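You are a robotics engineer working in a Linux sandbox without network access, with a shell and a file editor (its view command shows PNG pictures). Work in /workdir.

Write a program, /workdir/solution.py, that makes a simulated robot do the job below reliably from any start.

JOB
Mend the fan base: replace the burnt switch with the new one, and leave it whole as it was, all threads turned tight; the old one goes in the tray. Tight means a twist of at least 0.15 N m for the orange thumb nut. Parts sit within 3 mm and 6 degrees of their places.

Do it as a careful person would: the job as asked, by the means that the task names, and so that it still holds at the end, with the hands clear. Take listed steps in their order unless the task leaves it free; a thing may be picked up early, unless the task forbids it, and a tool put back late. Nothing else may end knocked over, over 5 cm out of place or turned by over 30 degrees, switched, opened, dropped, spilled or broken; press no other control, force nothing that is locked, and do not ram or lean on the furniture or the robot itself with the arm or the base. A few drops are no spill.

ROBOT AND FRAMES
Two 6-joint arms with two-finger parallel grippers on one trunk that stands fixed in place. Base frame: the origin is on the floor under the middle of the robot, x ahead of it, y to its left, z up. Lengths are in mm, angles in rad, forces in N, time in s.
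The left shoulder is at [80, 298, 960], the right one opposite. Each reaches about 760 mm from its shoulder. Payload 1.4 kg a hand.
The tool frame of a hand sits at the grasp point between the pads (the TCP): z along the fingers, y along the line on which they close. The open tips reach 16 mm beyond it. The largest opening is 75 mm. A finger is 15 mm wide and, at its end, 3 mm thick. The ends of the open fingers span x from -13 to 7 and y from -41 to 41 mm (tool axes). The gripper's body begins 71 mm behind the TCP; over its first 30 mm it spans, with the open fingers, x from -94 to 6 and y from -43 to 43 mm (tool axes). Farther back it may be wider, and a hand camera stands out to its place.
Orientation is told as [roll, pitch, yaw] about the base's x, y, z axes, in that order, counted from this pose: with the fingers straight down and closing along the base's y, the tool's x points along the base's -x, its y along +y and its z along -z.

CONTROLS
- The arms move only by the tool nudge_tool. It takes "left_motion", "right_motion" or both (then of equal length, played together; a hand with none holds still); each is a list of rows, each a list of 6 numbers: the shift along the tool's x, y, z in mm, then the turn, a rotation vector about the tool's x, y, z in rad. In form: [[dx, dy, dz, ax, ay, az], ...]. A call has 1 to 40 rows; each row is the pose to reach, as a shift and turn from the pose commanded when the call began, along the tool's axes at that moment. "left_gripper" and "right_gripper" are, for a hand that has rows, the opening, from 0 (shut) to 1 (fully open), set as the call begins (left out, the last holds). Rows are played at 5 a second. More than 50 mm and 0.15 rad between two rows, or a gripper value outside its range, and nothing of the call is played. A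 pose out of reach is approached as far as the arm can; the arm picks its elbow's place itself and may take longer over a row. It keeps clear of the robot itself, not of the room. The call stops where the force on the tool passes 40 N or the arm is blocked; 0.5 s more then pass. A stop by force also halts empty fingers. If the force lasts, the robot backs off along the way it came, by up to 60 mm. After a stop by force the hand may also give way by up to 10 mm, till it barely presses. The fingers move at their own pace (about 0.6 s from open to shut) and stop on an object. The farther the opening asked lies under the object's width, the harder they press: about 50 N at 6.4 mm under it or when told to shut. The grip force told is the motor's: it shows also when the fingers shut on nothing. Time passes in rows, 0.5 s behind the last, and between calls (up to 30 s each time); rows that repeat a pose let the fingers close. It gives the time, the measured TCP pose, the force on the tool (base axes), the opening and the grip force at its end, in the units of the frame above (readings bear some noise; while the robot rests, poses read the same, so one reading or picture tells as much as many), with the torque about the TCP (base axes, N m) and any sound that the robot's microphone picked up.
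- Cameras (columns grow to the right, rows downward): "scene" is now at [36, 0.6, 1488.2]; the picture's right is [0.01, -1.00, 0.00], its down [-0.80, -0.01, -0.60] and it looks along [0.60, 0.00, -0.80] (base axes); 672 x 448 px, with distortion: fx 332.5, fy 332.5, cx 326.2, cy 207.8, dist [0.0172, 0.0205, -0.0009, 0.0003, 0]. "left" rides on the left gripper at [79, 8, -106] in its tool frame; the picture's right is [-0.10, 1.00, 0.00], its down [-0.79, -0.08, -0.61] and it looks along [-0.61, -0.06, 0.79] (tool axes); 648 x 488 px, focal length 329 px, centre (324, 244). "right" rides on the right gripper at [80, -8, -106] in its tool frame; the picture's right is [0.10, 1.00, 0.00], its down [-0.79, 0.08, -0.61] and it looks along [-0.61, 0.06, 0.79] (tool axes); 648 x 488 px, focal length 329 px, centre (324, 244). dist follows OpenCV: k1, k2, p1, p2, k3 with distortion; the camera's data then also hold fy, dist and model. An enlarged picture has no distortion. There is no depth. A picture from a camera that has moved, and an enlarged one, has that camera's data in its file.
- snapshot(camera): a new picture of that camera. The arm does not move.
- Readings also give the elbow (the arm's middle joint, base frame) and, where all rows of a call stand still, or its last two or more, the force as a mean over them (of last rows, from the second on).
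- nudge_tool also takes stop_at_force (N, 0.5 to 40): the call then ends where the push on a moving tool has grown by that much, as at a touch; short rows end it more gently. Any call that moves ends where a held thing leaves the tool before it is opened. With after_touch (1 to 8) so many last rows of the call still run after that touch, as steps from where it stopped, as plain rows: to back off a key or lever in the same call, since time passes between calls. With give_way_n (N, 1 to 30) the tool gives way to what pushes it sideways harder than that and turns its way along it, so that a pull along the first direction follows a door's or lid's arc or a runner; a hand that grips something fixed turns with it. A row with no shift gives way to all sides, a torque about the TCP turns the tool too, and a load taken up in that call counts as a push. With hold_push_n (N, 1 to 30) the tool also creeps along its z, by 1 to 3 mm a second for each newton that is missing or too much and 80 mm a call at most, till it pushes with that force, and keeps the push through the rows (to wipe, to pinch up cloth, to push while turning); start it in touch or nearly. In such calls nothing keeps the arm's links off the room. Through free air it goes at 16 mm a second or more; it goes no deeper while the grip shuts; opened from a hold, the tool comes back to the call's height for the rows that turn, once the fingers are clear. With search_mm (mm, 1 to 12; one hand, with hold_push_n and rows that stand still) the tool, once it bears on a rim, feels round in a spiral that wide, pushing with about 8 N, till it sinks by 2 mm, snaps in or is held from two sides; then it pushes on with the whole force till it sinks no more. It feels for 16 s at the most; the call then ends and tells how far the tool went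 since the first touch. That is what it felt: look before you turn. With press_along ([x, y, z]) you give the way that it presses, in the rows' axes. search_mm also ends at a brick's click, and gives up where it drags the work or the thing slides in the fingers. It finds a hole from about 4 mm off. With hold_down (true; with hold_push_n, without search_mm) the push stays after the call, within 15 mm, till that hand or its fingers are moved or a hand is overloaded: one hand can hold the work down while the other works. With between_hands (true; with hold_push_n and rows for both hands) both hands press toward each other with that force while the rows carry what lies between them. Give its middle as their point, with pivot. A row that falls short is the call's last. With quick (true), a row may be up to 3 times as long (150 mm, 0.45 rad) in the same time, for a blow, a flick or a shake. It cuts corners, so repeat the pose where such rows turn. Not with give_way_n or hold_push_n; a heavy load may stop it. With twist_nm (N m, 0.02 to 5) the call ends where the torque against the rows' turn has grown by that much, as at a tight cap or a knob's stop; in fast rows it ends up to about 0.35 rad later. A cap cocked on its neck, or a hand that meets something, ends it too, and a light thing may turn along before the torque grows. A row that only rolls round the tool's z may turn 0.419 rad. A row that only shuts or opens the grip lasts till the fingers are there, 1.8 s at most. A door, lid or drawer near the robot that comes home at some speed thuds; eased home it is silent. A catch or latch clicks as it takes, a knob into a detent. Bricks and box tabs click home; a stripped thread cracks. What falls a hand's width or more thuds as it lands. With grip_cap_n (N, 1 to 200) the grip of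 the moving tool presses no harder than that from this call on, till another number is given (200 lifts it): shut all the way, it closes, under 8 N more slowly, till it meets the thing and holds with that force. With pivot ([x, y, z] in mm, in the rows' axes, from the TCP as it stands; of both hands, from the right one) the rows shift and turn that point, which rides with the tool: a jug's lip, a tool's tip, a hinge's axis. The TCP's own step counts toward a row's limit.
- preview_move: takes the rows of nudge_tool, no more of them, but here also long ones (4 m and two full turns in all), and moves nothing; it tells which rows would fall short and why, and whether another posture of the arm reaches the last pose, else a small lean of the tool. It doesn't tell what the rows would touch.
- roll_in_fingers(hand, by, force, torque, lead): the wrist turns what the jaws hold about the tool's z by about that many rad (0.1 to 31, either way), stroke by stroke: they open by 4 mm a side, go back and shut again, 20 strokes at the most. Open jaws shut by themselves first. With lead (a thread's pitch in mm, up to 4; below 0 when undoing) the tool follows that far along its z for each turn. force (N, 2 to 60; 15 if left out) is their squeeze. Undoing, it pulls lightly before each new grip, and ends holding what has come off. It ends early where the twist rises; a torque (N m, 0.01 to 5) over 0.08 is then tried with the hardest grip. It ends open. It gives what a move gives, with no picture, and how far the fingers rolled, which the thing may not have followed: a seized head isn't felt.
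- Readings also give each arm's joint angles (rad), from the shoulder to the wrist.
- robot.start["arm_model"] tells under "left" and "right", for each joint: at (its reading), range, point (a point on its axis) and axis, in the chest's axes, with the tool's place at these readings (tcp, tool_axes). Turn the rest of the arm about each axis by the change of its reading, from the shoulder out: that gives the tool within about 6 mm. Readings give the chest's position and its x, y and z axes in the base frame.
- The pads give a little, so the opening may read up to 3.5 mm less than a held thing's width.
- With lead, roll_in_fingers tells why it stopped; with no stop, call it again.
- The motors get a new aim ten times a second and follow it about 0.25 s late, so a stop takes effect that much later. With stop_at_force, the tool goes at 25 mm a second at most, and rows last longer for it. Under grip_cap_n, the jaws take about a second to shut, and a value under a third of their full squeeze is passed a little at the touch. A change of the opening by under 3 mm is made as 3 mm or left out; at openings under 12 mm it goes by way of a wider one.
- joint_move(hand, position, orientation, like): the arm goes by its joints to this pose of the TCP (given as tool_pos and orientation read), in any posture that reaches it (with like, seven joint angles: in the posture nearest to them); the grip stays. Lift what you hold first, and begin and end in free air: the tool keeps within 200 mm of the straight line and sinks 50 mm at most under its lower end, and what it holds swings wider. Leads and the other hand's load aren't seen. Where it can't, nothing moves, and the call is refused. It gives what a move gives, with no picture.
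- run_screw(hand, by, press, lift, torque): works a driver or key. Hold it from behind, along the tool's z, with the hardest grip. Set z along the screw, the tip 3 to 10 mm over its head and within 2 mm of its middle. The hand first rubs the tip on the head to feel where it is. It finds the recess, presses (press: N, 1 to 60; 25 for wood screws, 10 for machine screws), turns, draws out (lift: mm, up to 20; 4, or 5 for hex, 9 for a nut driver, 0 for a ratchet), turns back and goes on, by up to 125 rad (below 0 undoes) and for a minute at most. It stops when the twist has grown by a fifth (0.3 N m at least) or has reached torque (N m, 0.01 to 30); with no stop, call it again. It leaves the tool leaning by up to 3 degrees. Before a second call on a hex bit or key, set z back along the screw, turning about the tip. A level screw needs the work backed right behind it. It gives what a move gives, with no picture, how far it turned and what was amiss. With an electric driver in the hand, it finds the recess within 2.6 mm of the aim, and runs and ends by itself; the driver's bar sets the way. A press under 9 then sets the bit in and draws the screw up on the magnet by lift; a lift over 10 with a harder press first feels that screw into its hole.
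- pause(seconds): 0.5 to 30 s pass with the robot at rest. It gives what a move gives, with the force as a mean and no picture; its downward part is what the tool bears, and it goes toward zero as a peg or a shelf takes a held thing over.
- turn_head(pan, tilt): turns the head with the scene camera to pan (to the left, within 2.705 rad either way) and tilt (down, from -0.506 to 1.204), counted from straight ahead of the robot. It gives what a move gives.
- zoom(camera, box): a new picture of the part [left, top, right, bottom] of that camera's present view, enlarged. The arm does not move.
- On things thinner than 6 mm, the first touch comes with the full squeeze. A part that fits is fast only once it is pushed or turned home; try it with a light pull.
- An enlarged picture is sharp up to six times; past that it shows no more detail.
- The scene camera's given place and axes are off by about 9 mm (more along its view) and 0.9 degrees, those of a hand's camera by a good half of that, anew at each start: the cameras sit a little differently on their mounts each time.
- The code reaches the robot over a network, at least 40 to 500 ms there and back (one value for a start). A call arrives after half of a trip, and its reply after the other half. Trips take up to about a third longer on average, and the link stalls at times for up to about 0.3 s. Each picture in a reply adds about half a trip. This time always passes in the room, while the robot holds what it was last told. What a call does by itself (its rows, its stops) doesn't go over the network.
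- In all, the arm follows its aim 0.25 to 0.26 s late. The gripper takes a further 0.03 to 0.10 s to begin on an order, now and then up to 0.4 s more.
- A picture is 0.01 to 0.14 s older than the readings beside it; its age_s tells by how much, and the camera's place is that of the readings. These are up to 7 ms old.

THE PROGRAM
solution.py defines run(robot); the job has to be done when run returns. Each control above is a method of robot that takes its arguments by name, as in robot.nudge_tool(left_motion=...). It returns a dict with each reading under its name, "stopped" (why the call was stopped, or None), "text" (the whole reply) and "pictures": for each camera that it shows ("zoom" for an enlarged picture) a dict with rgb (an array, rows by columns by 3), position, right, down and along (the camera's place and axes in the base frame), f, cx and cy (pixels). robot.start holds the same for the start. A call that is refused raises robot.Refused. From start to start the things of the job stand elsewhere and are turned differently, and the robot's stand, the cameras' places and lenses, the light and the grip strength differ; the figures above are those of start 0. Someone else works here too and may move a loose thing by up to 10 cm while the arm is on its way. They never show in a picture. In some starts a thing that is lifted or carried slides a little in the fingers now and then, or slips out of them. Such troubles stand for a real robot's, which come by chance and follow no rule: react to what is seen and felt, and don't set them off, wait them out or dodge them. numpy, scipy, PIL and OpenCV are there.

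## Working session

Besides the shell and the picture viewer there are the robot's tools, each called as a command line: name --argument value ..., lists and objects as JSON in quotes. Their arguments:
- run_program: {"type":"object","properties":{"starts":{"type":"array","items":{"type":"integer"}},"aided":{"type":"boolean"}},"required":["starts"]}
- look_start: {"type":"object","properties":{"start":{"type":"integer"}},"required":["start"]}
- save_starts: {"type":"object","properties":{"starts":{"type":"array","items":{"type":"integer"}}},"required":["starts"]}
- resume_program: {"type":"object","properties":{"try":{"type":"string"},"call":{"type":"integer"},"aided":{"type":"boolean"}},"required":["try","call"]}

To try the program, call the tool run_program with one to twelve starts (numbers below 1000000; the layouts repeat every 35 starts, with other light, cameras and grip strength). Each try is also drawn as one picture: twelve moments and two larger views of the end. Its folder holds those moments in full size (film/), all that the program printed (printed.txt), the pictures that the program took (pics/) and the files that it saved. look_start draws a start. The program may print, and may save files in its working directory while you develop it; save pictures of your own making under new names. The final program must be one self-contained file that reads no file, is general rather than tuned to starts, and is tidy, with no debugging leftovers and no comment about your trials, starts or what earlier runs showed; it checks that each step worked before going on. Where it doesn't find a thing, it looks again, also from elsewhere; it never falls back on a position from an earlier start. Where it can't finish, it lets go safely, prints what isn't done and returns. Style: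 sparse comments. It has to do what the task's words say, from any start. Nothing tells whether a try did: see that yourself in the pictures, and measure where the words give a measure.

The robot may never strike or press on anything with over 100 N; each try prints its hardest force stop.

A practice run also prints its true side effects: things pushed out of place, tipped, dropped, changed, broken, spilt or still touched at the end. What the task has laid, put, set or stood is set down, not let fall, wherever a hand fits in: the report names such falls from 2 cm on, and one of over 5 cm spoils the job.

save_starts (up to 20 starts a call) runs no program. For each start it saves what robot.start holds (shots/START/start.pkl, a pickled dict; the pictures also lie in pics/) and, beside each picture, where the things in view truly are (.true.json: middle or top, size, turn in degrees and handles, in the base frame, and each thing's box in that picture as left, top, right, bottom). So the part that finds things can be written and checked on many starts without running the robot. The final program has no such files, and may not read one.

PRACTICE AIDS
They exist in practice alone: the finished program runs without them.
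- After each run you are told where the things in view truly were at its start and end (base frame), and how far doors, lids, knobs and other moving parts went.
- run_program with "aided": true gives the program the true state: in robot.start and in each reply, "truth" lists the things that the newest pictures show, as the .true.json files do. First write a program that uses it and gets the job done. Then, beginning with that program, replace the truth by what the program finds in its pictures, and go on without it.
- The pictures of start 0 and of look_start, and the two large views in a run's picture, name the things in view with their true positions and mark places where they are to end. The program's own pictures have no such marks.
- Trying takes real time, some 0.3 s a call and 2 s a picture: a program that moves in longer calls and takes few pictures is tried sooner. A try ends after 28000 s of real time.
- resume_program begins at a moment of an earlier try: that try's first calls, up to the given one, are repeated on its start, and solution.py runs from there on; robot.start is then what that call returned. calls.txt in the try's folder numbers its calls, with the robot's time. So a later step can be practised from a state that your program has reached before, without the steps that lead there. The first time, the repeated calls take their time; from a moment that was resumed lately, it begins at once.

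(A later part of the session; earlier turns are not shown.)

```bash
cd /workdir; wc -l src/*.py; cat src/a_geom.py src/b_kin.py
```

```text
   234 src/a_geom.py
   122 src/b_kin.py
   259 src/c_vis.py
   124 src/d_body.py
   182 src/e_parts.py
   228 src/f_arm.py
   384 src/g_room.py
   279 src/h_plan.py
   274 src/i_hands.py
   301 src/j_job.py
  2387 total
"""Replaces the burnt switch of the fan base. Lengths in mm, angles in rad, poses as 4 x 4 matrices."""
import copy
import itertools
import re

import cv2
import numpy as np
from scipy import ndimage
from scipy.spatial import ConvexHull
from scipy.spatial.transform import Rotation

UP = np.array([0., 0., 1.])
DEG = np.pi / 180


class Trouble(Exception):
    """A step did not work."""


# ---------------------------------------------------------------- geometry

def rot(v):
    return cv2.Rodrigues(np.array(v, float))[0]


def rotvec(R):
    return Rotation.from_matrix(R).as_rotvec()


def rz(a):
    c, s = np.cos(a), np.sin(a)
    return np.array([[c, -s, 0], [s, c, 0], [0, 0, 1.]])


def ry(a):
    c, s = np.cos(a), np.sin(a)
    return np.array([[c, 0, s], [0, 1., 0], [-s, 0, c]])


def rx(a):
    c, s = np.cos(a), np.sin(a)
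    return np.array([[1., 0, 0], [0, c, -s], [0, s, c]])


def pose(R=None, p=(0, 0, 0)):
    T = np.eye(4)
    if R is not None:
        T[:3, :3] = R
    T[:3, 3] = p
    return T


def shift(x=0., y=0., z=0.):
    return pose(None, (x, y, z))


def twist(x):
    return pose(rot(x[3:]), x[:3])


def twists(X):
    T = np.tile(np.eye(4), (len(X), 1, 1))
    T[:, :3, :3], T[:, :3, 3] = Rotation.from_rotvec(X[:, 3:]).as_matrix(), X[:, :3]
    return T


def untwist(T):
    return np.r_[T[:3, 3], rotvec(T[:3, :3])]


def inv(T):
    return pose(T[:3, :3].T, -T[:3, :3].T @ T[:3, 3])


def adjoint(T):
    R, p = T[:3, :3], T[:3, 3]
    return np.block([[R, np.cross(p, R.T).T], [np.zeros((3, 3)), R]])


def spread_about(frame, sigmas):
    """The covariance of a twist whose parts are independent in the given frame."""
    A = adjoint(frame) * sigmas
    return A @ A.T


def apply(T, P):
    return np.asarray(P, float) @ T[:3, :3].T + T[:3, 3]


def unit(v):
    return np.asarray(v, float) / np.linalg.norm(v)


def wrap(a):
    return (a + np.pi) % (2 * np.pi) - np.pi


def heading(T):
    return np.arctan2(T[1, 0] - T[0, 1], T[0, 0] + T[1, 1])


def tilt(T):
    return np.arccos(np.clip(T[2, 2], -1, 1))


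def levelled(T):
    return pose(rz(heading(T)), T[:3, 3])


def turned(T, a):
    """The pose turned about the vertical through its own origin."""
    return pose(rz(a) @ T[:3, :3], T[:3, 3])


def raised(T, h):
    return shift(z=h) @ T


def swing(a, b):
    """The least turn that takes direction a to direction b."""
    axis = np.cross(a, b)
    angle = np.arctan2(np.linalg.norm(axis), a @ b)
    return rot(unit(axis if np.linalg.norm(axis) > 1e-9 else np.cross(a, np.roll(a, 1))) * angle)


def gap(A, B):
    """How far apart two poses are, as a length and an angle."""
    return np.linalg.norm(A[:3, 3] - B[:3, 3]), np.linalg.norm(rotvec(A[:3, :3].T @ B[:3, :3]))


def blend(A, B, t):
    return pose(A[:3, :3] @ rot(rotvec(A[:3, :3].T @ B[:3, :3]) * t), A[:3, 3] + (B[:3, 3] - A[:3, 3]) * t)


def between(A, B, step=20., turn=0.1):
    d, a = gap(A, B)
    n = int(max(1, np.ceil(d / step), np.ceil(a / turn)))
    return [blend(A, B, i / n) for i in range(1, n + 1)]


def span(half, step):
    n = int(np.ceil(half / step - 1e-6))
    return np.arange(-n, n + 1) * step


def grid_moves(xs=(0,), ys=(0,), zs=(0,), turns=(0,)):
    g = np.array(np.meshgrid(xs, ys, zs, turns, indexing='ij'), float).reshape(4, -1)
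    M = np.tile(np.eye(4), (g.shape[1], 1, 1))
    M[:, :3, 3] = g[:3].T
    M[:, 0, 0] = M[:, 1, 1] = np.cos(g[3])
    M[:, 1, 0], M[:, 0, 1] = np.sin(g[3]), -np.sin(g[3])
    return M


def outline(hx, hy, z, cut=0., at=(0, 0)):
    """The corners of a level rectangle, anticlockwise, cut off if so asked."""
    pts = [(hx, hy - cut), (hx - cut, hy), (cut - hx, hy), (-hx, hy - cut)] if cut else [(hx, hy), (-hx, hy)]
    pts = np.r_[pts, np.negative(pts)] + at
    return np.c_[pts, np.full(len(pts), float(z))]


class Solid:
    """A convex body."""

    def __init__(self, corners, planes=None):
        self.corners = np.asarray(corners, float)
        self.planes = np.unique(ConvexHull(self.corners).equations.round(6), axis=0) if planes is None else planes
        self.middle = self.corners.mean(0)
        self.radius = np.linalg.norm(self.corners - self.middle, axis=1).max()

    def at(self, T):
        return Solid(apply(T, self.corners), self.planes @ inv(T))

    def distance(self, P):
        return (P @ self.planes[:, :3].T + self.planes[:, 3]).max(-1)

    def entry(self, eye, rays, slack=0.):
        """After how many of its lengths each ray meets the body; infinite if it misses."""
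        a = self.planes[:, :3] @ eye + self.planes[:, 3] - slack
        b = rays @ self.planes[:, :3].T
        t = -a / np.where(np.abs(b) < 1e-9, 1e-9, b)
        enter = np.where(b < 0, t, 0).max(-1)
        return np.where(enter < np.where(b >= 0, t, np.inf).min(-1), enter, np.inf)

    def hides(self, eye, P, slack=0.):
        return self.entry(eye, P - eye, slack) < 1

    def skin(self, step):
        """Points all over the surface."""
        pts = [self.corners]
        for a, b, c in self.corners[ConvexHull(self.corners).simplices]:
            n = int(np.ceil(max(np.linalg.norm(b - a), np.linalg.norm(c - a), np.linalg.norm(c - b)) / step))
            i, j = np.triu_indices(n + 1)
            pts.append(a + np.outer(i / n, b - a) + np.outer(1 - j / n, c - a))
        pts = np.concatenate(pts)
        return pts[np.unique(np.round(pts / (0.7 * step)), axis=0, return_index=True)[1]]


def block(hx, hy, z0, z1, at=(0, 0), cut=0.):
    return Solid(np.r_[outline(hx, hy, z0, cut, at), outline(hx, hy, z1, cut, at)])


def post(r, z0, z1, at=(0, 0)):
    return block(r, r, z0, z1, at, 0.586 * r)


def prism(r, z0, z1, at=(0, 0), bevel=0., n=16):
    a = np.arange(n) * 2 * np.pi / n
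    rings = [(r, z0), (r, z1 - bevel), (r - bevel, z1)] if bevel else [(r, z0), (r, z1)]
    return Solid(np.concatenate([np.c_[at[0] + s * np.cos(a), at[1] + s * np.sin(a), np.full(n, z)] for s, z in rings]))


def rod(a, b, r):
    return post(r, -r / 2, np.linalg.norm(b - a) + r / 2).at(pose(swing(UP, unit(b - a)), a))


def walls(outer, inner, depth):
    sides = [np.array([outer[i - 1], outer[i], inner[i - 1], inner[i]]) for i in range(len(outer))]
    return [Solid(np.r_[top, top - depth * UP]) for top in sides]


def placed(solids, T):
    return [s.at(T) for s in solids]


def clearance(P, solids, enough=30.):
    """The least distance from the points to the solids, up to enough."""
    best = enough
    middle = (P.min(0) + P.max(0)) / 2
    radius = np.linalg.norm(P.max(0) - middle)
    for s in solids:
        if s.distance(middle) < radius + best:
            best = min(best, s.distance(P).min())
    return best


# ---------------------------------------------------------------- the robot's build

SIDE = {'left': 1., 'right': -1.}
FINGERS_DOWN = np.diag([-1., 1., -1.])
# The elbow is kept bent: nearly straight, it does not follow well and spoils the force readings.
Q_LOW = np.array([-1.9, -1.47, 0.6, -1.47, 0.2, -2.])
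Q_HIGH = np.array([1.9, 2., 2.9, 1.48, 2.94, 2.])
Q_REST = np.array([-0.8, 0.05, 1.55, 1.35, np.pi / 2, 0.])
UPPER_ARM, FOREARM, FOREARM_ANGLE, WRIST = 264., np.hypot(245, 60), np.arctan2(60, 245), 74.
WRIST_TO_TCP = np.array([44., 0., 166.3])
TOLD_MOUNT = {'left': pose(rot([-0.4962, -0.5473, 1.6021]), [79.47, 7.77, -105.6]),
              'right': pose(rot([-0.5332, -0.4836, 1.4159]), [79.47, -7.77, -105.6])}


def shoulder(hand):
    return np.array([60., 300. * SIDE[hand], 960.])


def tool_axes(yaw, lean=0.):
    """Fingers down and turned by yaw, with their tips leaning ahead by lean."""
    return rz(yaw) @ ry(-lean) @ FINGERS_DOWN


def arm_points(hand, q):
    """For one set of joint angles or many: the tool's pose, and the places of the elbow and the two wrist joints."""
    s, (turn, lift, elbow, bend, tip, roll) = SIDE[hand], q.T
    pitch = lift + elbow + bend - np.pi / 2
    rises = np.array([np.pi / 2 - lift, np.pi / 2 - lift - elbow + FOREARM_ANGLE, -pitch]).T
    out, up = (np.cumsum(f(rises) * [UPPER_ARM, FOREARM, WRIST], -1).T for f in (np.cos, np.sin))
    joints = shoulder(hand) + np.stack([(out + 20) * np.cos(turn), (out + 20) * np.sin(-s * turn), up], -1)
    R = Rotation.from_euler('ZYX', np.array([-s * turn, pitch - np.pi / 2, s * (tip - np.pi / 2)]).T)
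    T = np.zeros(q.shape[:-1] + (4, 4)) + np.eye(4)
    T[..., :3, :3] = (R * Rotation.from_rotvec(np.multiply.outer(s * roll, UP))).as_matrix() @ FINGERS_DOWN
    T[..., :3, 3] = joints[2] + T[..., :3, :3] @ WRIST_TO_TCP
    return T, joints


def forward(hand, q):
    return arm_points(hand, q)[0]


def solve_arm(hand, T, least_bend=0.):
    """The joint angles for one tool pose or many; out of reach, the elbow has its least bend."""
    s, R = SIDE[hand], T[..., :3, :3]
    w = T[..., :3, 3] - R @ WRIST_TO_TCP - shoulder(hand)
    azimuth = np.arctan2(w[..., 1], w[..., 0])
    c, n = np.cos(azimuth)[..., None], np.sin(azimuth)[..., None]
    ahead, aside, up = c * R[..., 0, :] + n * R[..., 1, :], c * R[..., 1, :] - n * R[..., 0, :], R[..., 2, :]
    pitch = np.arctan2(-up[..., 2], ahead[..., 2])
    x, z = np.hypot(w[..., 0], w[..., 1]) - 20. - WRIST * np.cos(pitch), w[..., 2] + WRIST * np.sin(pitch)
    bend = np.arccos(np.clip((x * x + z * z - UPPER_ARM ** 2 - FOREARM ** 2) / (2 * UPPER_ARM * FOREARM), -1, np.cos(least_bend)))
    lift = np.pi / 2 - np.arctan2(z, x) - np.arctan2(FOREARM * np.sin(bend), UPPER_ARM + FOREARM * np.cos(bend))
    elbow = bend + FOREARM_ANGLE
    hinge = -np.sin(pitch)[..., None] * ahead - np.cos(pitch)[..., None] * up
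    return np.stack([-s * azimuth, lift, elbow, pitch - lift - elbow + np.pi / 2,
                     np.pi / 2 + s * np.arcsin(np.clip(aside[..., 2], -1, 1)), s * np.arctan2(hinge[..., 1], hinge[..., 0])], -1)


def leaned(hand, T, angle):
    """One tool pose or many, turned about the TCP so that the tips lean farther from the shoulder."""
    out = (T[..., :3, 3] - T[..., :3, :3] @ WRIST_TO_TCP - shoulder(hand)) * [1, 1, 0]
    axis = np.cross(out, UP) / np.linalg.norm(out, axis=-1, keepdims=True)
    T = T.copy()
    T[..., :3, :3] = Rotation.from_rotvec(axis * angle).as_matrix() @ T[..., :3, :3]
    return T


def eased(hand, T):
    """The tool pose, with a little more lean where the elbow or the wrist's hinge is at its end."""
    for angle in np.arange(0, 8, 0.25) * DEG:
        q = solve_arm(hand, leaned(hand, T, angle))
        if q[2] > Q_LOW[2] and q[3] < Q_HIGH[3]:
            return leaned(hand, T, angle)
    return T


def jacobian(hand, q):
    """The tool's motion, in its own axes, for each joint's."""
    back = inv(forward(hand, q))
    return np.array([untwist(back @ T) / 1e-4 for T in forward(hand, q + 1e-4 * np.eye(6))]).T


# z, the back edge's x, and the thickness
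FINGER_PROFILE = [(16., -4.5, 3.), (-10., -30., 7.5), (-34., -55., 17.), (-49., -92., 25.), (-66., -94., 25.)]


def finger_piece(a, b, side):
    return Solid([(x, side * y, z) for z, back, thick in (a, b) for x in (back, 6.5) for y in (0, thick)])


def finger_skin():
    z = np.r_[16:-34:-4, -34:-49:-2.5, -49:-66:-8]
    heights, backs, thicknesses = np.transpose(FINGER_PROFILE[::-1])
    return np.concatenate([np.c_[x, y, z] for x in (np.interp(z, heights, backs), 6.5 + 0 * z)
                           for y in (np.interp(z, heights, thicknesses), 0 * z)])


FINGER = {side: [finger_piece(a, b, side) for a, b in zip(FINGER_PROFILE, FINGER_PROFILE[1:])] for side in (1, -1)}
FINGER_SKIN = finger_skin()
PALM = [block(50, 45, -101, -62, (-44, 0)), post(32, -170, -101, (-44, 0))]
PALM_SKIN = np.concatenate([s.skin(24) for s in PALM + [block(50, 8, -128, -112, (30, 0))]])
CAMERA_SKIN = block(15, 11, -17, 1).skin(16)


def hand_solids(width):
    return PALM + [s.at(shift(y=side * width / 2)) for side in (1, -1) for s in FINGER[side]]


def hand_skin(hand, width):
    finger = FINGER_SKIN + [0, width / 2, 0]
    return np.concatenate([finger, finger * [1, -1, 1], PALM_SKIN, apply(TOLD_MOUNT[hand], CAMERA_SKIN)])


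def arm_solids(hand, T):
    elbow, hinge, wrist = arm_points(hand, solve_arm(hand, T))[1]
    return [rod(shoulder(hand), elbow, 55), rod(elbow, hinge, 50), rod(hinge, wrist, 45)] + placed(hand_solids(75), T)


SHELF = block(165, 430, 500, 850)
TRUNK = [SHELF, post(50, 850, 1450)] + [post(58, 850, 990, shoulder(hand)[:2]) for hand in SIDE]
```

```bash
cd /workdir; cat src/c_vis.py
```

```text
# ---------------------------------------------------------------- pictures

LAYERS = {'grey': lambda r, g, b: (r + g + b) / 3, 'dark': lambda r, g, b: -np.maximum(np.maximum(r, g), b),
          'pale': lambda r, g, b: np.minimum(r, b), 'orange': lambda r, g, b: r - b, 'blue': lambda r, g, b: b - r,
          'red': lambda r, g, b: r - g}


def ratio(a, b):
    return (a - b) / (a + b + 8)


TINTS = {'blue': lambda r, g, b, white: (ratio(b, r) - 0.16) / 0.07,
         'red': lambda r, g, b, white: (ratio(r, g) - ratio(g, b) - 0.16) / 0.08,
         'orange': lambda r, g, b, white: np.maximum(np.minimum(ratio(g, b) - 0.28, ratio(r, g) - 0.06),
                                                     np.minimum(ratio(r, b) - 0.14, -0.001)) / 0.05,
         'dark': lambda r, g, b, white: (0.5 - np.maximum(r, b) / white) / 0.15}


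class View:
    """A picture. told is the camera's place as the robot gives it, cam the best estimate of it."""

    def __init__(self, pic, earlier=None):
        self.rgb = np.ascontiguousarray(pic['rgb'])
        self.f, self.c = float(pic['f']), np.array([pic['cx'], pic['cy']], float) - 0.5
        if pic.get('dist') is not None:
            lens = np.array([[self.f, 0, self.c[0]], [0, pic.get('fy', self.f), self.c[1]], [0, 0, 1]])
            flat = lens.copy()
            flat[1, 1] = self.f
            maps = cv2.initUndistortRectifyMap(lens, np.array(pic['dist'], float), None, flat, self.rgb.shape[1::-1], cv2.CV_32FC1)
            self.rgb = cv2.remap(self.rgb, *maps, cv2.INTER_LINEAR, borderMode=cv2.BORDER_REPLICATE)
        self.h, self.w = self.rgb.shape[:2]
        self.channels = cv2.GaussianBlur(self.rgb.astype(np.float32), (0, 0), 0.7).transpose(2, 0, 1)
        self.white = max(np.percentile(self.channels.max(0), 85), 0.8 * earlier.white if earlier else 1)
        axes = np.c_[pic['right'], pic['down'], pic['along']]
        self.told = pose(Rotation.from_matrix(axes).as_matrix(), pic['position'])
        self.cam = self.told
        self.hand = []
        self.cache = {}

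    def project(self, Pc):
        Pc = np.asarray(Pc, float)
        return Pc[..., :2] / np.maximum(Pc[..., 2:], 1.) * self.f + self.c

    def pixel(self, P):
        return self.project(apply(inv(self.cam), P))

    def rays(self, uv):
        uv = (np.asarray(uv, float) - self.c) / self.f
        return np.concatenate([uv, np.ones(uv.shape[:-1] + (1,))], -1)

    def on_plane(self, uv, z):
        d = self.rays(uv) @ self.cam[:3, :3].T
        return self.cam[:3, 3] + d * ((z - self.cam[2, 3]) / np.minimum(d[..., 2:], -1e-3))

    def inside(self, uv, margin=2):
        return (uv > margin).all(-1) & (uv < np.array([self.w, self.h]) - 1 - margin).all(-1)

    def shows(self, Pc, blockers=()):
        """Which points, given in the camera's frame, are in plain sight."""
        seen = self.inside(self.project(Pc)) & (Pc[:, 2] > 10)
        for s in self.hand:
            seen &= ~s.hides(np.zeros(3), Pc, 0.5)
        for s in blockers:
            seen &= ~s.hides(np.zeros(3), Pc, -0.3)
        return seen

    def box(self, P, margin):
        """The part of the picture to enlarge so that it shows these points, with a margin in mm."""
        Pc = apply(inv(self.cam), P)
        uv, size = self.project(Pc), np.array([self.w, self.h])
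        share = (np.ptp(uv, axis=0) + 2 * margin * self.f / max(Pc[:, 2].min(), 50)) / size
        half = size * np.clip(share.max(), 1 / 6, 1) / 2
        middle = np.clip((uv.min(0) + uv.max(0)) / 2, half, size - half)
        return [int(round(x)) for x in np.r_[middle - half, middle + half]]

    def layer(self, name):
        if name not in self.cache:
            self.cache[name] = LAYERS[name](*self.channels)
        return self.cache[name]

    def tint(self, name):
        """From -1 to 1, how surely each pixel has this colour."""
        if (name,) not in self.cache:
            self.cache[name, ] = np.clip(TINTS[name](*self.channels, self.white), -1, 1).astype(np.float32)
        return self.cache[name, ]

    def mask(self, solids, grow=0):
        """The pixels that solids in the room cover."""
        mask = np.zeros((self.h, self.w), np.uint8)
        for s in placed(solids, inv(self.cam)):
            if s.corners[:, 2].min() > 1:
                cv2.fillConvexPoly(mask, cv2.convexHull(self.project(s.corners).round().astype(np.int32)), 1)
            else:
                coarse = np.moveaxis(np.mgrid[0:self.h:4, 0:self.w:4][::-1], 0, 2) + 1.5
                mask |= cv2.resize(np.isfinite(s.entry(np.zeros(3), self.rays(coarse))).astype(np.uint8), (self.w, self.h))
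        return cv2.dilate(mask, np.ones((2 * grow + 1,) * 2, np.uint8)) > 0

    def slopes(self, name, blur):
        if (name, blur) not in self.cache:
            im = cv2.GaussianBlur(self.layer(name), (0, 0), blur)
            g = np.dstack([cv2.Sobel(im, cv2.CV_32F, 1, 0), cv2.Sobel(im, cv2.CV_32F, 0, 1)]) * (blur / 8)
            self.cache[name, blur] = g / (np.linalg.norm(g, axis=2, keepdims=True) + 4)
        return self.cache[name, blur]

    def sample(self, name, uv):
        uv = np.asarray(uv, np.float32)
        flat = uv.reshape(-1, uv.shape[-2], 2)
        return cv2.remap(self.layer(name), flat[..., 0], flat[..., 1], cv2.INTER_LINEAR,
                         borderMode=cv2.BORDER_REPLICATE).reshape(uv.shape[:-1])


class Edges:
    """Points along a thing's edges: place, direction, the side on which the layer is higher, and that layer."""

    def __init__(self):
        self.P, self.D, self.B, self.layer = np.zeros((0, 3)), np.zeros((0, 3)), np.zeros((0, 3)), np.zeros(0, 'U6')

    def add(self, P, D, B, layer):
        self.P = np.r_[self.P, P]
        self.D = np.r_[self.D, np.broadcast_to(D, P.shape)]
        self.B = np.r_[self.B, np.broadcast_to(B, P.shape)]
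        self.layer = np.r_[self.layer, np.broadcast_to(layer, len(P))]
        return self

    def line(self, a, b, high=(0, 0, 0), layer='grey', n=8):
        a, b = np.array(a, float), np.array(b, float)
        t = (np.arange(n)[:, None] + 0.75) / (n + 0.5)
        return self.add(a + (b - a) * t, unit(b - a), np.array(high, float), layer)

    def loop(self, corners, inward, layer='grey', step=4.):
        """A level outline; inward is 1 if the inside is higher, -1 if lower, 0 if it may be either."""
        for a, b in zip(corners, np.roll(corners, -1, 0)):
            self.line(a, b, inward * np.cross(UP, unit(b - a)), layer, max(2, int(np.linalg.norm(b - a) / step + 0.3)))
        return self

    def ring(self, middle, r, inward, layer='grey', n=24):
        a = np.arange(n) * 2 * np.pi / n
        out = np.c_[np.cos(a), np.sin(a), 0 * a]
        return self.add(middle + r * out, np.cross(UP, out), -inward * out, layer)

    def join(self, other, T=np.eye(4)):
        return self.add(apply(T, other.P), other.D @ T[:3, :3].T, other.B @ T[:3, :3].T, other.layer)

    def only(self, keep):
        return Edges().add(self.P[keep], self.D[keep], self.B[keep], self.layer[keep])

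    def thinned(self, most):
        return self.only(np.arange(len(self.P)) % (1 + len(self.P) // most) == 0)

    def seen(self, view, T, blockers=()):
        """The part in plain sight, with the thing at T and the blockers in the camera's frame."""
        return self.only(view.shows(apply(T, self.P), blockers))


def edge_normals(view, e, T):
    Pc = apply(T, e.P)
    t = view.project(Pc + e.D @ T[:3, :3].T * 0.1) - view.project(Pc)
    return np.c_[-t[:, 1], t[:, 0]] / np.maximum(np.linalg.norm(t, axis=1, keepdims=True), 1e-9)


def edge_motion(view, e, T, n):
    """How far each point moves across its edge in the picture for each part of a twist."""
    Pc = apply(T, e.P)
    G = np.c_[n, -(n * Pc[:, :2]).sum(1) / Pc[:, 2]] * (view.f / Pc[:, 2:]) @ T[:3, :3]
    return np.c_[G, np.cross(e.P, G)]


def match_edges(view, e, T, reach):
    """For each point: the best step in the picture within reach, the edge's normal and a weight."""
    Pc, n = apply(T, e.P), edge_normals(view, e, T)
    uv, t = view.project(Pc), n[:, ::-1] * [1, -1]
    sign = np.sign(((view.project(Pc + e.B @ T[:3, :3].T * 0.1) - uv) * n).sum(1))[:, None]
    s = span(np.ceil(reach) + 1, 0.5)
    grid = uv[:, None, None] + span(1.5, 1.5)[:, None, None] * t[:, None, None] + s[:, None] * n[:, None, None]
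    profile = np.zeros((len(uv), len(s)))
    for name in set(e.layer):
        profile[e.layer == name] = view.sample(name, grid[e.layer == name]).mean(1)
    g, s = profile[:, 2:] - profile[:, :-2], s[1:-1]
    g = np.where(sign == 0, np.abs(g), g * sign) * view.inside(uv)[:, None]
    peak = np.zeros_like(g)
    peak[:, 1:-1] = g[:, 1:-1] * ((g[:, 1:-1] >= g[:, :-2]) & (g[:, 1:-1] > g[:, 2:]) & (g[:, 1:-1] > 2))
    i, j = np.arange(len(g)), np.argmax(np.sqrt(np.abs(peak)) * np.exp(-0.5 * (s / reach) ** 2), 1)
    top, j = peak[i, j], np.clip(j, 1, len(s) - 2)
    a, b, c = g[i, j - 1], g[i, j], g[i, j + 1]
    off = s[j] + np.clip(0.25 * (a - c) / np.minimum(a - 2 * b + c, -1e-6), -0.5, 0.5)
    return uv + n * off[:, None], n, top / (top + 8.)


class Fit:
    """Moves a model (T takes it to the camera's frame) onto the picture's edges.

    spread is the covariance of the twist from the pose that was expected."""

    def __init__(self, view, e, T, reaches, spread, expected=None):
        expected = T if expected is None else expected
        stiff = np.linalg.inv(np.diag(np.square(spread)) if np.ndim(spread) == 1 else spread)
        self.T, self.share, self.count, self.info = T, 0., 0, np.zeros((6, 6))
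        if len(e.P) < 6:
            return
        for reach in reaches:
            q, n, w = match_edges(view, e, T, reach)
            scale = max(0.5, reach / 3)
            for _ in range(3):
                r = ((view.project(apply(T, e.P)) - q) * n).sum(1)
                J = edge_motion(view, e, T, n)
                weight = w / (1 + (r / scale) ** 2) ** 2 / (4 * scale ** 2)
                self.info = J.T @ (J * weight[:, None])
                T = T @ twist(np.linalg.solve(self.info + stiff, -J.T @ (weight * r) - stiff @ untwist(inv(expected) @ T)))
        self.good = (np.abs(r) < max(0.8, reaches[-1] / 3)) & (w > 0)
        self.T, self.share, self.count = T, self.good.mean(), int(self.good.sum())


def score_poses(view, e, Ts, blur=1.5):
    """How well the model's edges agree with the picture at each of many poses, from 0 to 1."""
    if len(e.P) == 0:
        return np.zeros(len(Ts))
    scores = []
    P, D, B = (x.astype(np.float32) for x in (e.P, e.D, e.B))
    for chunk in np.array_split(np.asarray(Ts, np.float32), 1 + len(Ts) * max(len(P), 16) // 300000):
        Rt = chunk[:, :3, :3].transpose(0, 2, 1)
        Pc, Dc, Bc = P @ Rt + chunk[:, None, :3, 3], D @ Rt, B @ Rt
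        xy = Pc[..., :2] / np.maximum(Pc[..., 2:], 1)
        t = Dc[..., :2] - xy * Dc[..., 2:]
        n = t[..., ::-1] * np.float32([-1, 1]) / (np.linalg.norm(t, axis=2, keepdims=True) + 1e-9)
        sign = np.sign((n * (Bc[..., :2] - xy * Bc[..., 2:])).sum(2))
        uv = (xy * view.f + view.c).astype(np.float32)
        total = 0
        for name in set(e.layer):
            k = e.layer == name
            s = (cv2.remap(view.slopes(name, blur), uv[:, k, 0], uv[:, k, 1], cv2.INTER_LINEAR) * n[:, k]).sum(2)
            total = total + (np.where(sign[:, k] == 0, s, np.maximum(s * sign[:, k], 0)) ** 2).sum(1)
        scores.append(total / len(P))
    return np.concatenate(scores)


def best_pose(view, e, Ts, blur=1.5):
    return Ts[score_poses(view, e.thinned(120), Ts, blur).argmax()]


def finger_edges(width):
    e = Edges()
    for side in (1, -1):
        flip, out = np.array([1, side, 1]), np.array([0, side, 0])
        for a, b, sign, n in [((5.9, 3.45, 11.9), (5.85, 6.88, -7.1), 1, 10), ((6.23, 8.51, -14.1), (6.21, 19.86, -41.1), 1, 14),
                              ((6.57, 0.03, 16), (-4.64, -0.06, 16), -1, 5), ((-4.64, -0.06, 16), (-17.05, 0, 2.9), -1, 8),
                              ((-17.05, 0, 2.9), (-31.94, 0.94, -14.1), -1, 12)]:
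            e.line(a * flip + out * width / 2, b * flip + out * width / 2, sign * out, n=n)
        e.line((6.57, side * (width / 2 + 0.3), 14.9), (6.57, side * (width / 2 + 2.2), 14.9), UP, n=3)
    return e


def find_mount(view, hand, width):
    """Where a hand's camera truly sits in the tool frame, from the outline of the fingers."""
    e, told = finger_edges(width), inv(TOLD_MOUNT[hand])
    T = best_pose(view, e, grid_moves(span(14, 1), span(14, 1), span(24, 3)) @ told)
    fit = Fit(view, e, T, [4, 3, 2, 2], (8, 8, 8, .007, .007, .007), told)
    return inv(fit.T), fit.share
```

```bash
cd /workdir; cat src/d_body.py src/e_parts.py
```

```text
# ---------------------------------------------------------------- finding shapes in pictures

class Shape:
    """Convex pieces, each with its colour (None: its edges are not looked for), and marks on them.

    rim: the edges by which it is looked for on the table. rough: how far the true surface strays from the pieces."""

    def __init__(self, pieces, step, marks=None, rim=None, rough=0.1):
        self.pieces, self.marks, self.rim, self.rough = pieces, marks or Edges(), rim or marks, rough
        self.solids, self.colours = [s for s, _ in pieces], np.array([c or '' for _, c in pieces])
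        self.corners = np.concatenate([s.corners for s in self.solids])
        self.middle = (self.corners.min(0) + self.corners.max(0)) / 2
        self.radius = np.linalg.norm(self.corners - self.middle, axis=1).max()
        rows = []
        for k in np.flatnonzero(self.colours):
            hull = ConvexHull(self.solids[k].corners)
            normals = hull.equations[:, :3]
            for (i, j), other in np.ndenumerate(hull.neighbors):
                if other > i and normals[i] @ normals[other] < 0.999:
                    a, b = hull.points[np.sort(np.delete(hull.simplices[i], j))]
                    n = max(1, round(np.linalg.norm(b - a) / step))
                    rows += [np.r_[a + (b - a) * (m + 0.75) / (n + 0.5), unit(b - a), normals[i], normals[other], k] for m in range(n)]
        self.rows = np.reshape(rows, (-1, 13))

    def edges(self, eye):
        """The outlines, folds and marks that are seen from a point."""
        P, D, N1, N2, owner = np.split(self.rows, [3, 6, 9, 12], 1)
        sight = (eye - P) / np.linalg.norm(eye - P, axis=1, keepdims=True)
        a, b = (sight * N1).sum(1), (sight * N2).sum(1)
        rim = a * b < 0
        fold = (np.minimum(a, b) > 0.2) & ((N1 * N2).sum(1) < 0.6)
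        P, D, out, colour, rim = (x[rim | fold] for x in (P, D, N1 + N2, self.colours[owner[:, 0].astype(int)], rim))
        plain = rim & (colour != 'grey')
        for s, c in self.pieces:
            plain &= ~((colour == c) & np.isfinite(s.entry(eye, P + 0.7 * out - eye)))
        e = Edges().add(P, D, -out * plain[:, None], np.where(plain, colour, 'grey')).join(self.marks)
        return e.only(~np.any([s.hides(eye, e.P, -0.15) for s in self.solids], 0))

    def paint(self, T, rays):
        """The colour that each of the camera's rays meets, with the shape at T in the camera's frame."""
        depth = np.array([s.entry(inv(T)[:3, 3], rays @ T[:3, :3]) for s in self.solids])
        return np.where(np.isfinite(depth.min(0)), self.colours[depth.argmin(0)], '')


def track(view, shape, expected, spread, blockers=()):
    """Fits a shape that is expected at a pose, within the spread; all is in the camera's frame."""
    def edges(T):
        return shape.edges(inv(T)[:3, 3]).seen(view, T, placed(blockers, T @ inv(expected)))

    e = edges(expected)
    if len(e.P) < 12:
        return Fit(view, Edges(), expected, [], spread)
    root = np.linalg.cholesky(spread + 1e-10 * np.eye(6))
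    J = edge_motion(view, e, expected, edge_normals(view, e, expected)) @ root
    sizes, modes = np.linalg.eigh(J.T @ J / len(J))
    sizes, modes = np.sqrt(np.maximum(sizes[2:], 1e-6)), root @ modes[:, 2:]
    step = 1.5
    while np.prod(2 * np.floor(2.5 * sizes / step) + 1) > 5000:
        step *= 1.15
    grid = np.reshape(np.meshgrid(*[span(np.floor(2.5 * s / step), 1) * step / s for s in sizes]), (4, -1)).T
    tries = expected @ twists(grid @ modes.T)
    scores = score_poses(view, e.thinned(140), tries, round(max(1., 0.6 * step), 1)) * np.exp(-0.015 * (grid ** 2).sum(1))
    fine = max(np.clip(view.f / 600, 1, 1.6), 1.5 * shape.rough * view.f / apply(expected, shape.middle)[2])
    fits = []
    for _ in range(3):
        k = scores.argmax()
        rough = Fit(view, edges(tries[k]), tries[k], [2 * step + 3, 1.5 * step + 2, step + 2], 3 * spread, expected)
        fits.append(Fit(view, edges(rough.T), rough.T, np.array([4, 3, 2, 2]) * fine, 2 * spread, expected))
        scores[np.linalg.norm((grid - grid[k]) * sizes, axis=1) < 2.5 * step] = 0
        if fits[-1].share > 0.7:
            break
    return max(fits, key=lambda fit: fit.share * fit.count)


def window(view, shape, T, size, n):
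    """A square grid of pixels round a shape, so many of its radii wide."""
    middle = apply(T, shape.middle)
    line = (np.arange(n) - (n - 1) / 2) * size * shape.radius * view.f / middle[2] / n
    return (view.project(middle) + np.dstack(np.meshgrid(line, line))).astype(np.float32)


def tints_in(view, shape, uv, depth, blockers):
    """The picture's colours on a grid of pixels; 0 where something stands before that depth."""
    clear = view.shows(view.rays(uv).reshape(-1, 3) * depth, blockers).reshape(uv.shape[:2])
    blur = max(0.3, (uv[0, 1, 0] - uv[0, 0, 0]) / 2.5)
    return {c: cv2.remap(cv2.GaussianBlur(view.tint(c), (0, 0), blur), uv, None, cv2.INTER_LINEAR) * clear
            for c in set(shape.colours) & set(TINTS)}


def stencil(painted, colour):
    """Weights that favour the colour where it is painted, and its absence just outside and where grey is."""
    own = (painted == colour).astype(np.float32)
    around = cv2.dilate(own, np.ones((5, 5))) * (painted == '') + (painted == 'grey') * (colour == 'blue') * 2
    return (own - 0.5 * around) * (0.5 if colour == 'dark' else 1)


def likeness(view, shape, T, blockers=()):
    """From -1 to 1, how well the picture's colours agree with the shape at T."""
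    uv = window(view, shape, T, 2.4, 40)
    painted = shape.paint(T, view.rays(uv))
    tints = tints_in(view, shape, uv, apply(T, shape.middle)[2] - 0.5 * shape.radius, blockers)
    pairs = [(stencil(painted, c) * (t != 0), t) for c, t in tints.items()]
    return sum((w * t).sum() for w, t in pairs) / (sum(np.abs(w).sum() for w, _ in pairs) + 10)


def likely_poses(view, shape, tries, blockers, count):
    """Slides each of the poses, which share a middle, over the picture's colours, and gives the best few."""
    middle = apply(tries[0], shape.middle)
    uv = window(view, shape, tries[0], 4.8, 56)
    tints = tints_in(view, shape, uv, middle[2] - shape.radius, blockers)
    rays = view.rays(uv[14:42, 14:42])
    found = []
    for T in tries:
        painted = shape.paint(T, rays)
        scores = sum(cv2.matchTemplate(t.astype(np.float32), stencil(painted, c).astype(np.float32), cv2.TM_CCORR) for c, t in tints.items())
        _, score, _, at = cv2.minMaxLoc(scores)
        found.append((score, shift(*(np.array(at) - 14) * 4.8 * shape.radius / 56) @ T))
    best = []
    for _, T in sorted(found, key=lambda pair: -pair[0]):
        if len(best) < count and all(gap(T, other)[1] > 0.4 for other in best):
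            best.append(T)
    return best


# ---------------------------------------------------------------- the things

STUDS = [(-56., 68.), (56., -68.)]
HALF_TURN = pose(rz(np.pi))
SOCKET = pose(rz(-np.pi / 2), (0, -4, 39))
X_AXIS, Y_AXIS = np.eye(3)[:2]
PITCH, THREAD = 1., 6.


def housing_shape():
    outer, inner = outline(90, 100, 80, 20), outline(86.8, 96.8, 80, 18.4)
    solids = walls(outer, inner, 62) + [block(90, 100, 12, 24, cut=20), block(105, 135, 0, 12), block(23, 54, 24, 30.7),
                                        block(9, 12.5, 30, 39, (0, -4)), post(4.8, 30, 50, (0, 19))]
    marks = Edges().loop(outer, 1, 'pale').loop(inner, -1, 'pale').loop(outline(105, 135, 12), 1, 'orange', 8)
    marks.loop(outline(23, 54, 30.7), -1, 'pale', 6).loop(outline(9.05, 12.55, 39, at=(0, -4)), 1, step=2)
    for x in (1, -1):
        solids.append(block(22, 16, 12, 66, (0, 116 * x)))
        for y in (1, -1):
            solids += [post(5.8, 24, 76, (56 * x, 68 * y)), post(5.4, 24, 66 if x == y else 60, (33 * x, 46 * y))]
            marks.ring(np.array([56 * x, 68 * y, 76]), 6, 1, 'pale', 12)
    return Shape([(s, None) for s in solids] + [(prism(2.95, 76, 88.7, at, 0.6, 12), 'orange') for at in STUDS], 2, marks)


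# Thickens the housing's wall for planning, so that it cannot slip between the points that stand for a hand.
LINING = walls(outline(88, 98, 80, 19), outline(72, 82, 80, 12), 62)


def switch_shape(body, top, button):
    """The origin is under the middle of the body, x along the button, with the plug below."""
    along = pose(ry(np.pi / 2), (0, 0, 8))
    plug = Solid(np.r_[outline(8.2, 4.1, 0.5), outline(8.2, 4.1, -5.7), outline(7.1, 3, -7.1)])
    return Shape([(block(11, 8, 0, 16), body), (block(10.15, 8.2, 12.2, 16.3, (1.15, 0)), top), (plug, 'dark'),
                  (prism(4.55, 15.3, 23.2, bevel=0.8).at(along), button), (prism(2.1, 10, 16, n=8).at(along), top)], 1.5)


def cover_shape():
    marks = Edges()
    for x, y in STUDS:
        marks.ring(np.array([x, y, 0]), 4.5, 0, n=12)
    rim = Edges().loop(outline(85.5, 95.5, 0, 17.7), 1, 'dark', 6)
    return Shape([(block(85.5, 95.5, -4, 0, cut=17.7), 'dark'), (block(18.5, 56, -1, 41), 'dark')], 4, marks, rim)


def battery_shape():
    """The battery in its carrier. They are moved as one, by the walls of the carrier's pocket."""
    pieces = [(block(12, 48.5, 0, 52), 'dark'), (block(8.1, 40, 51, 52.2), 'orange'),
              (block(42, 58, -3, 0), 'dark'), (block(15.3, 52, -1, 11), 'dark')]
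    marks = Edges().ring(np.array([33, 46, 0]), 3.8, 0, n=12).ring(np.array([-33, -46, 0]), 3.8, 0, n=12)
    rim = Edges().loop(outline(42, 58, 0), 1, 'dark', 5).loop(outline(8.1, 40, 52.2), 1, 'orange')
    return Shape(pieces, 3.5, marks, rim)


def tray_shape():
    rim = outline(60.3, 45.5, 28, 7)
    solids = walls(rim, outline(55, 40, 28, 6), 28) + [block(56, 41, 0, 4, cut=6)]
    return Shape([(s, None) for s in solids], 4, Edges().loop(rim, 1, 'red'))


def leaflet_shape():
    a, b, c, d = [-96, 210, 2], [-96, -210, 2], [55, -210, 265], [55, 210, 265]
    marks = Edges().line(a, b, UP, n=24).line(b, c, Y_AXIS, n=16).line(c, d, -UP, n=24).line(d, a, -Y_AXIS, n=16)
    return Shape([(Solid([a, b, c, d, [97, 210, 0], [97, -210, 0]]), None)], 4, marks)


class Thing:
    """Something in the room; pose is where it was last seen or put."""

    def __init__(self, name, shape, at=None):
        self.name, self.shape, self.pose = name, shape, at

    @property
    def solids(self):
        return [] if self.pose is None else placed(self.shape.solids, self.pose)

    @property
    def middle(self):
        return apply(self.pose, self.shape.middle)


class Part(Thing):
    """A thing that is carried.

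    downs: the directions that may point down when it lies. holds: for each way of gripping it, the point between
    the pads, the line on which they close, the width there and how far ahead of the TCP that point lies.
    twins: how many turns about its z look alike. lift: how far it goes straight up from its seat.
    mouths: the heights over its seat at which it has to fit over or into something. push: the force that seats it."""

    def __init__(self, name, shape, colour, downs, holds, squeeze, lift, mouths, push, twins=1, step=10 * DEG):
        super().__init__(name, shape)
        self.colour, self.twins, self.step = colour, twins, step
        self.squeeze, self.lift, self.mouths, self.push = squeeze, lift, mouths, push
        self.small = shape.radius < 30
        self.skin = np.concatenate([s.skin(6 if self.small else 16) for s in shape.solids])
        self.home = self.arm = self.in_hand = self.width = None
        self.reserved = []
        self.seated, self.lost, self.doubt, self.turns = True, False, 4., 0.
        self.rests, self.slack = zip(*[self.resting(unit(down)) for down in downs])
        self.attitudes = [self.all_round(rest[:3, :3]) for rest in self.rests]
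        self.ring = round(2 * np.pi / step)
        grips, widths = [], []
        for point, axis, width, ahead in holds:
            for y in (axis, -axis):
                for angle in np.arange(self.ring) * step:
                    z = rot(y * angle) @ (X_AXIS if y[2] else -UP)
                    R = np.c_[np.cross(y, z), y, z]
                    grips.append(pose(R, point - R @ [1, 0, ahead]))
                    widths.append(width)
        self.grips, self.widths = np.array(grips), np.array(widths)
        self.usable = np.array([clearance(apply(G, hand_skin('left', self.opening(w))), shape.solids, 5) > 1
                                for G, w in zip(grips, widths)])

    def all_round(self, R):
        alike = self.twins if abs(R[2, 2]) > 0.99 else 1
        return [rz(yaw) @ R for yaw in np.arange(0, 2 * np.pi / alike - 1e-3, (15 if self.small else 10) * DEG)]

    def opening(self, width):
        return min(75., width + (14 if self.small else 22))

    def resting(self, down):
        """Its pose when it lies on the face nearest to down, and how far off that it may be let go."""
        hull = Solid(self.shape.corners)
        normal = hull.planes[(hull.planes[:, :3] @ down).argmax(), :3]
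        R = swing(normal, -UP)
        centre = max(self.shape.solids, key=lambda s: np.ptp(s.corners, axis=0).prod()).middle
        P = (self.shape.corners - centre) @ R.T
        height = -P[:, 2].min()
        foot = ConvexHull(P[P[:, 2] < 0.4 - height, :2])
        return pose(R, height * UP - R @ centre), 0.55 * np.arctan2(-foot.equations[:, 2].max(), height)

    def slack_at(self, T):
        return self.slack[np.argmax([rest[2, :3] @ T[2, :3] for rest in self.rests])]

    def matches(self, view, fit, blockers):
        """Whether a fit shows this part."""
        if fit.count < 20 or fit.share < 0.3:
            return False
        like = likeness(view, self.shape, fit.T, blockers)
        trace('matches', self, fit, like)  # DEV
        if self.colour == 'dark':
            return like + fit.share > 0.6 or (fit.share > 0.55 and fit.count > 60)
        return like + fit.share > 0.75 or (fit.share > 0.6 and fit.count > 30)

    def right_way(self, view, T, blockers):
        return T

    def nearest_twin(self, T, like):
        return min((T @ pose(rz(2 * np.pi * k / self.twins)) for k in range(self.twins)), key=lambda W: gap(W, like)[1])


def make_switch(name, shape, colour):
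    holds = [((0, 0, 9.5), Y_AXIS, 16, 12.5), ((6.1, 0, 8), X_AXIS, 34, 12.5), ((0, 0, 4.6), UP, 23.3, 12.5)]
    return Part(name, shape, colour, [-UP, Y_AXIS, -Y_AXIS, UP, -X_AXIS], holds, 40, 45, [7.1], 33, step=5 * DEG)


class Nut(Part):
    def __init__(self, name):
        holds = [((0, 0, 7.5), rz(a) @ X_AXIS, 25.5, 13.5) for a in (0, 60 * DEG, 120 * DEG)] + [((0, 0, 7.5), UP, 15, 8.)]
        shape, side = Shape([(prism(12.55, 0.5, 13.8, n=24), 'orange')], 2, rough=0.3), rz(97.5 * DEG) @ X_AXIS
        super().__init__(name, shape, 'orange', [-UP, UP, side], holds, 40, 30, [8.7], 4, 12, 5 * DEG)
        self.attitudes = [self.all_round(rx(angle * DEG)) for angle in (0, 90, 20, 45, 65)]

    def right_way(self, view, T, blockers):
        """Its pose in the camera's frame, turned over if need be: the ends look alike but for the hole in the underside."""
        facing = unit(inv(T)[:3, 3] - self.shape.middle)[2]
        x, y = np.meshgrid(span(8, 0.5), span(8, 0.5))
        face, r = apply(T, np.dstack([x, y, 0 * x + (13.8 if facing > 0 else 0.5)])), np.hypot(x, y)
        light = 8 - view.sample('dark', view.project(face))
        hole = np.percentile(light[r < 3], 25) / np.percentile(light[(r > 5.5) & (r < 8)], 25)
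        trace('hole', self, facing, hole)  # DEV
        if abs(facing) < 0.25 or not view.shows(face[r < 4], blockers).all() or (hole < 0.72) == (facing < 0):
            return T
        return T @ shift(*self.shape.middle) @ pose(rx(np.pi)) @ shift(*-self.shape.middle)


def make_cover():
    return Part('cover', cover_shape(), 'dark', [-UP], [((0, 0, 25), X_AXIS, 37, 0.)], 40, 58, [39.2, 12.7], 8, 2)


def make_battery():
    return Part('battery', battery_shape(), 'dark', [-UP], [((0, 0, 22), X_AXIS, 30.6, -4.)], 40, 40, [6], 8, 2)
```

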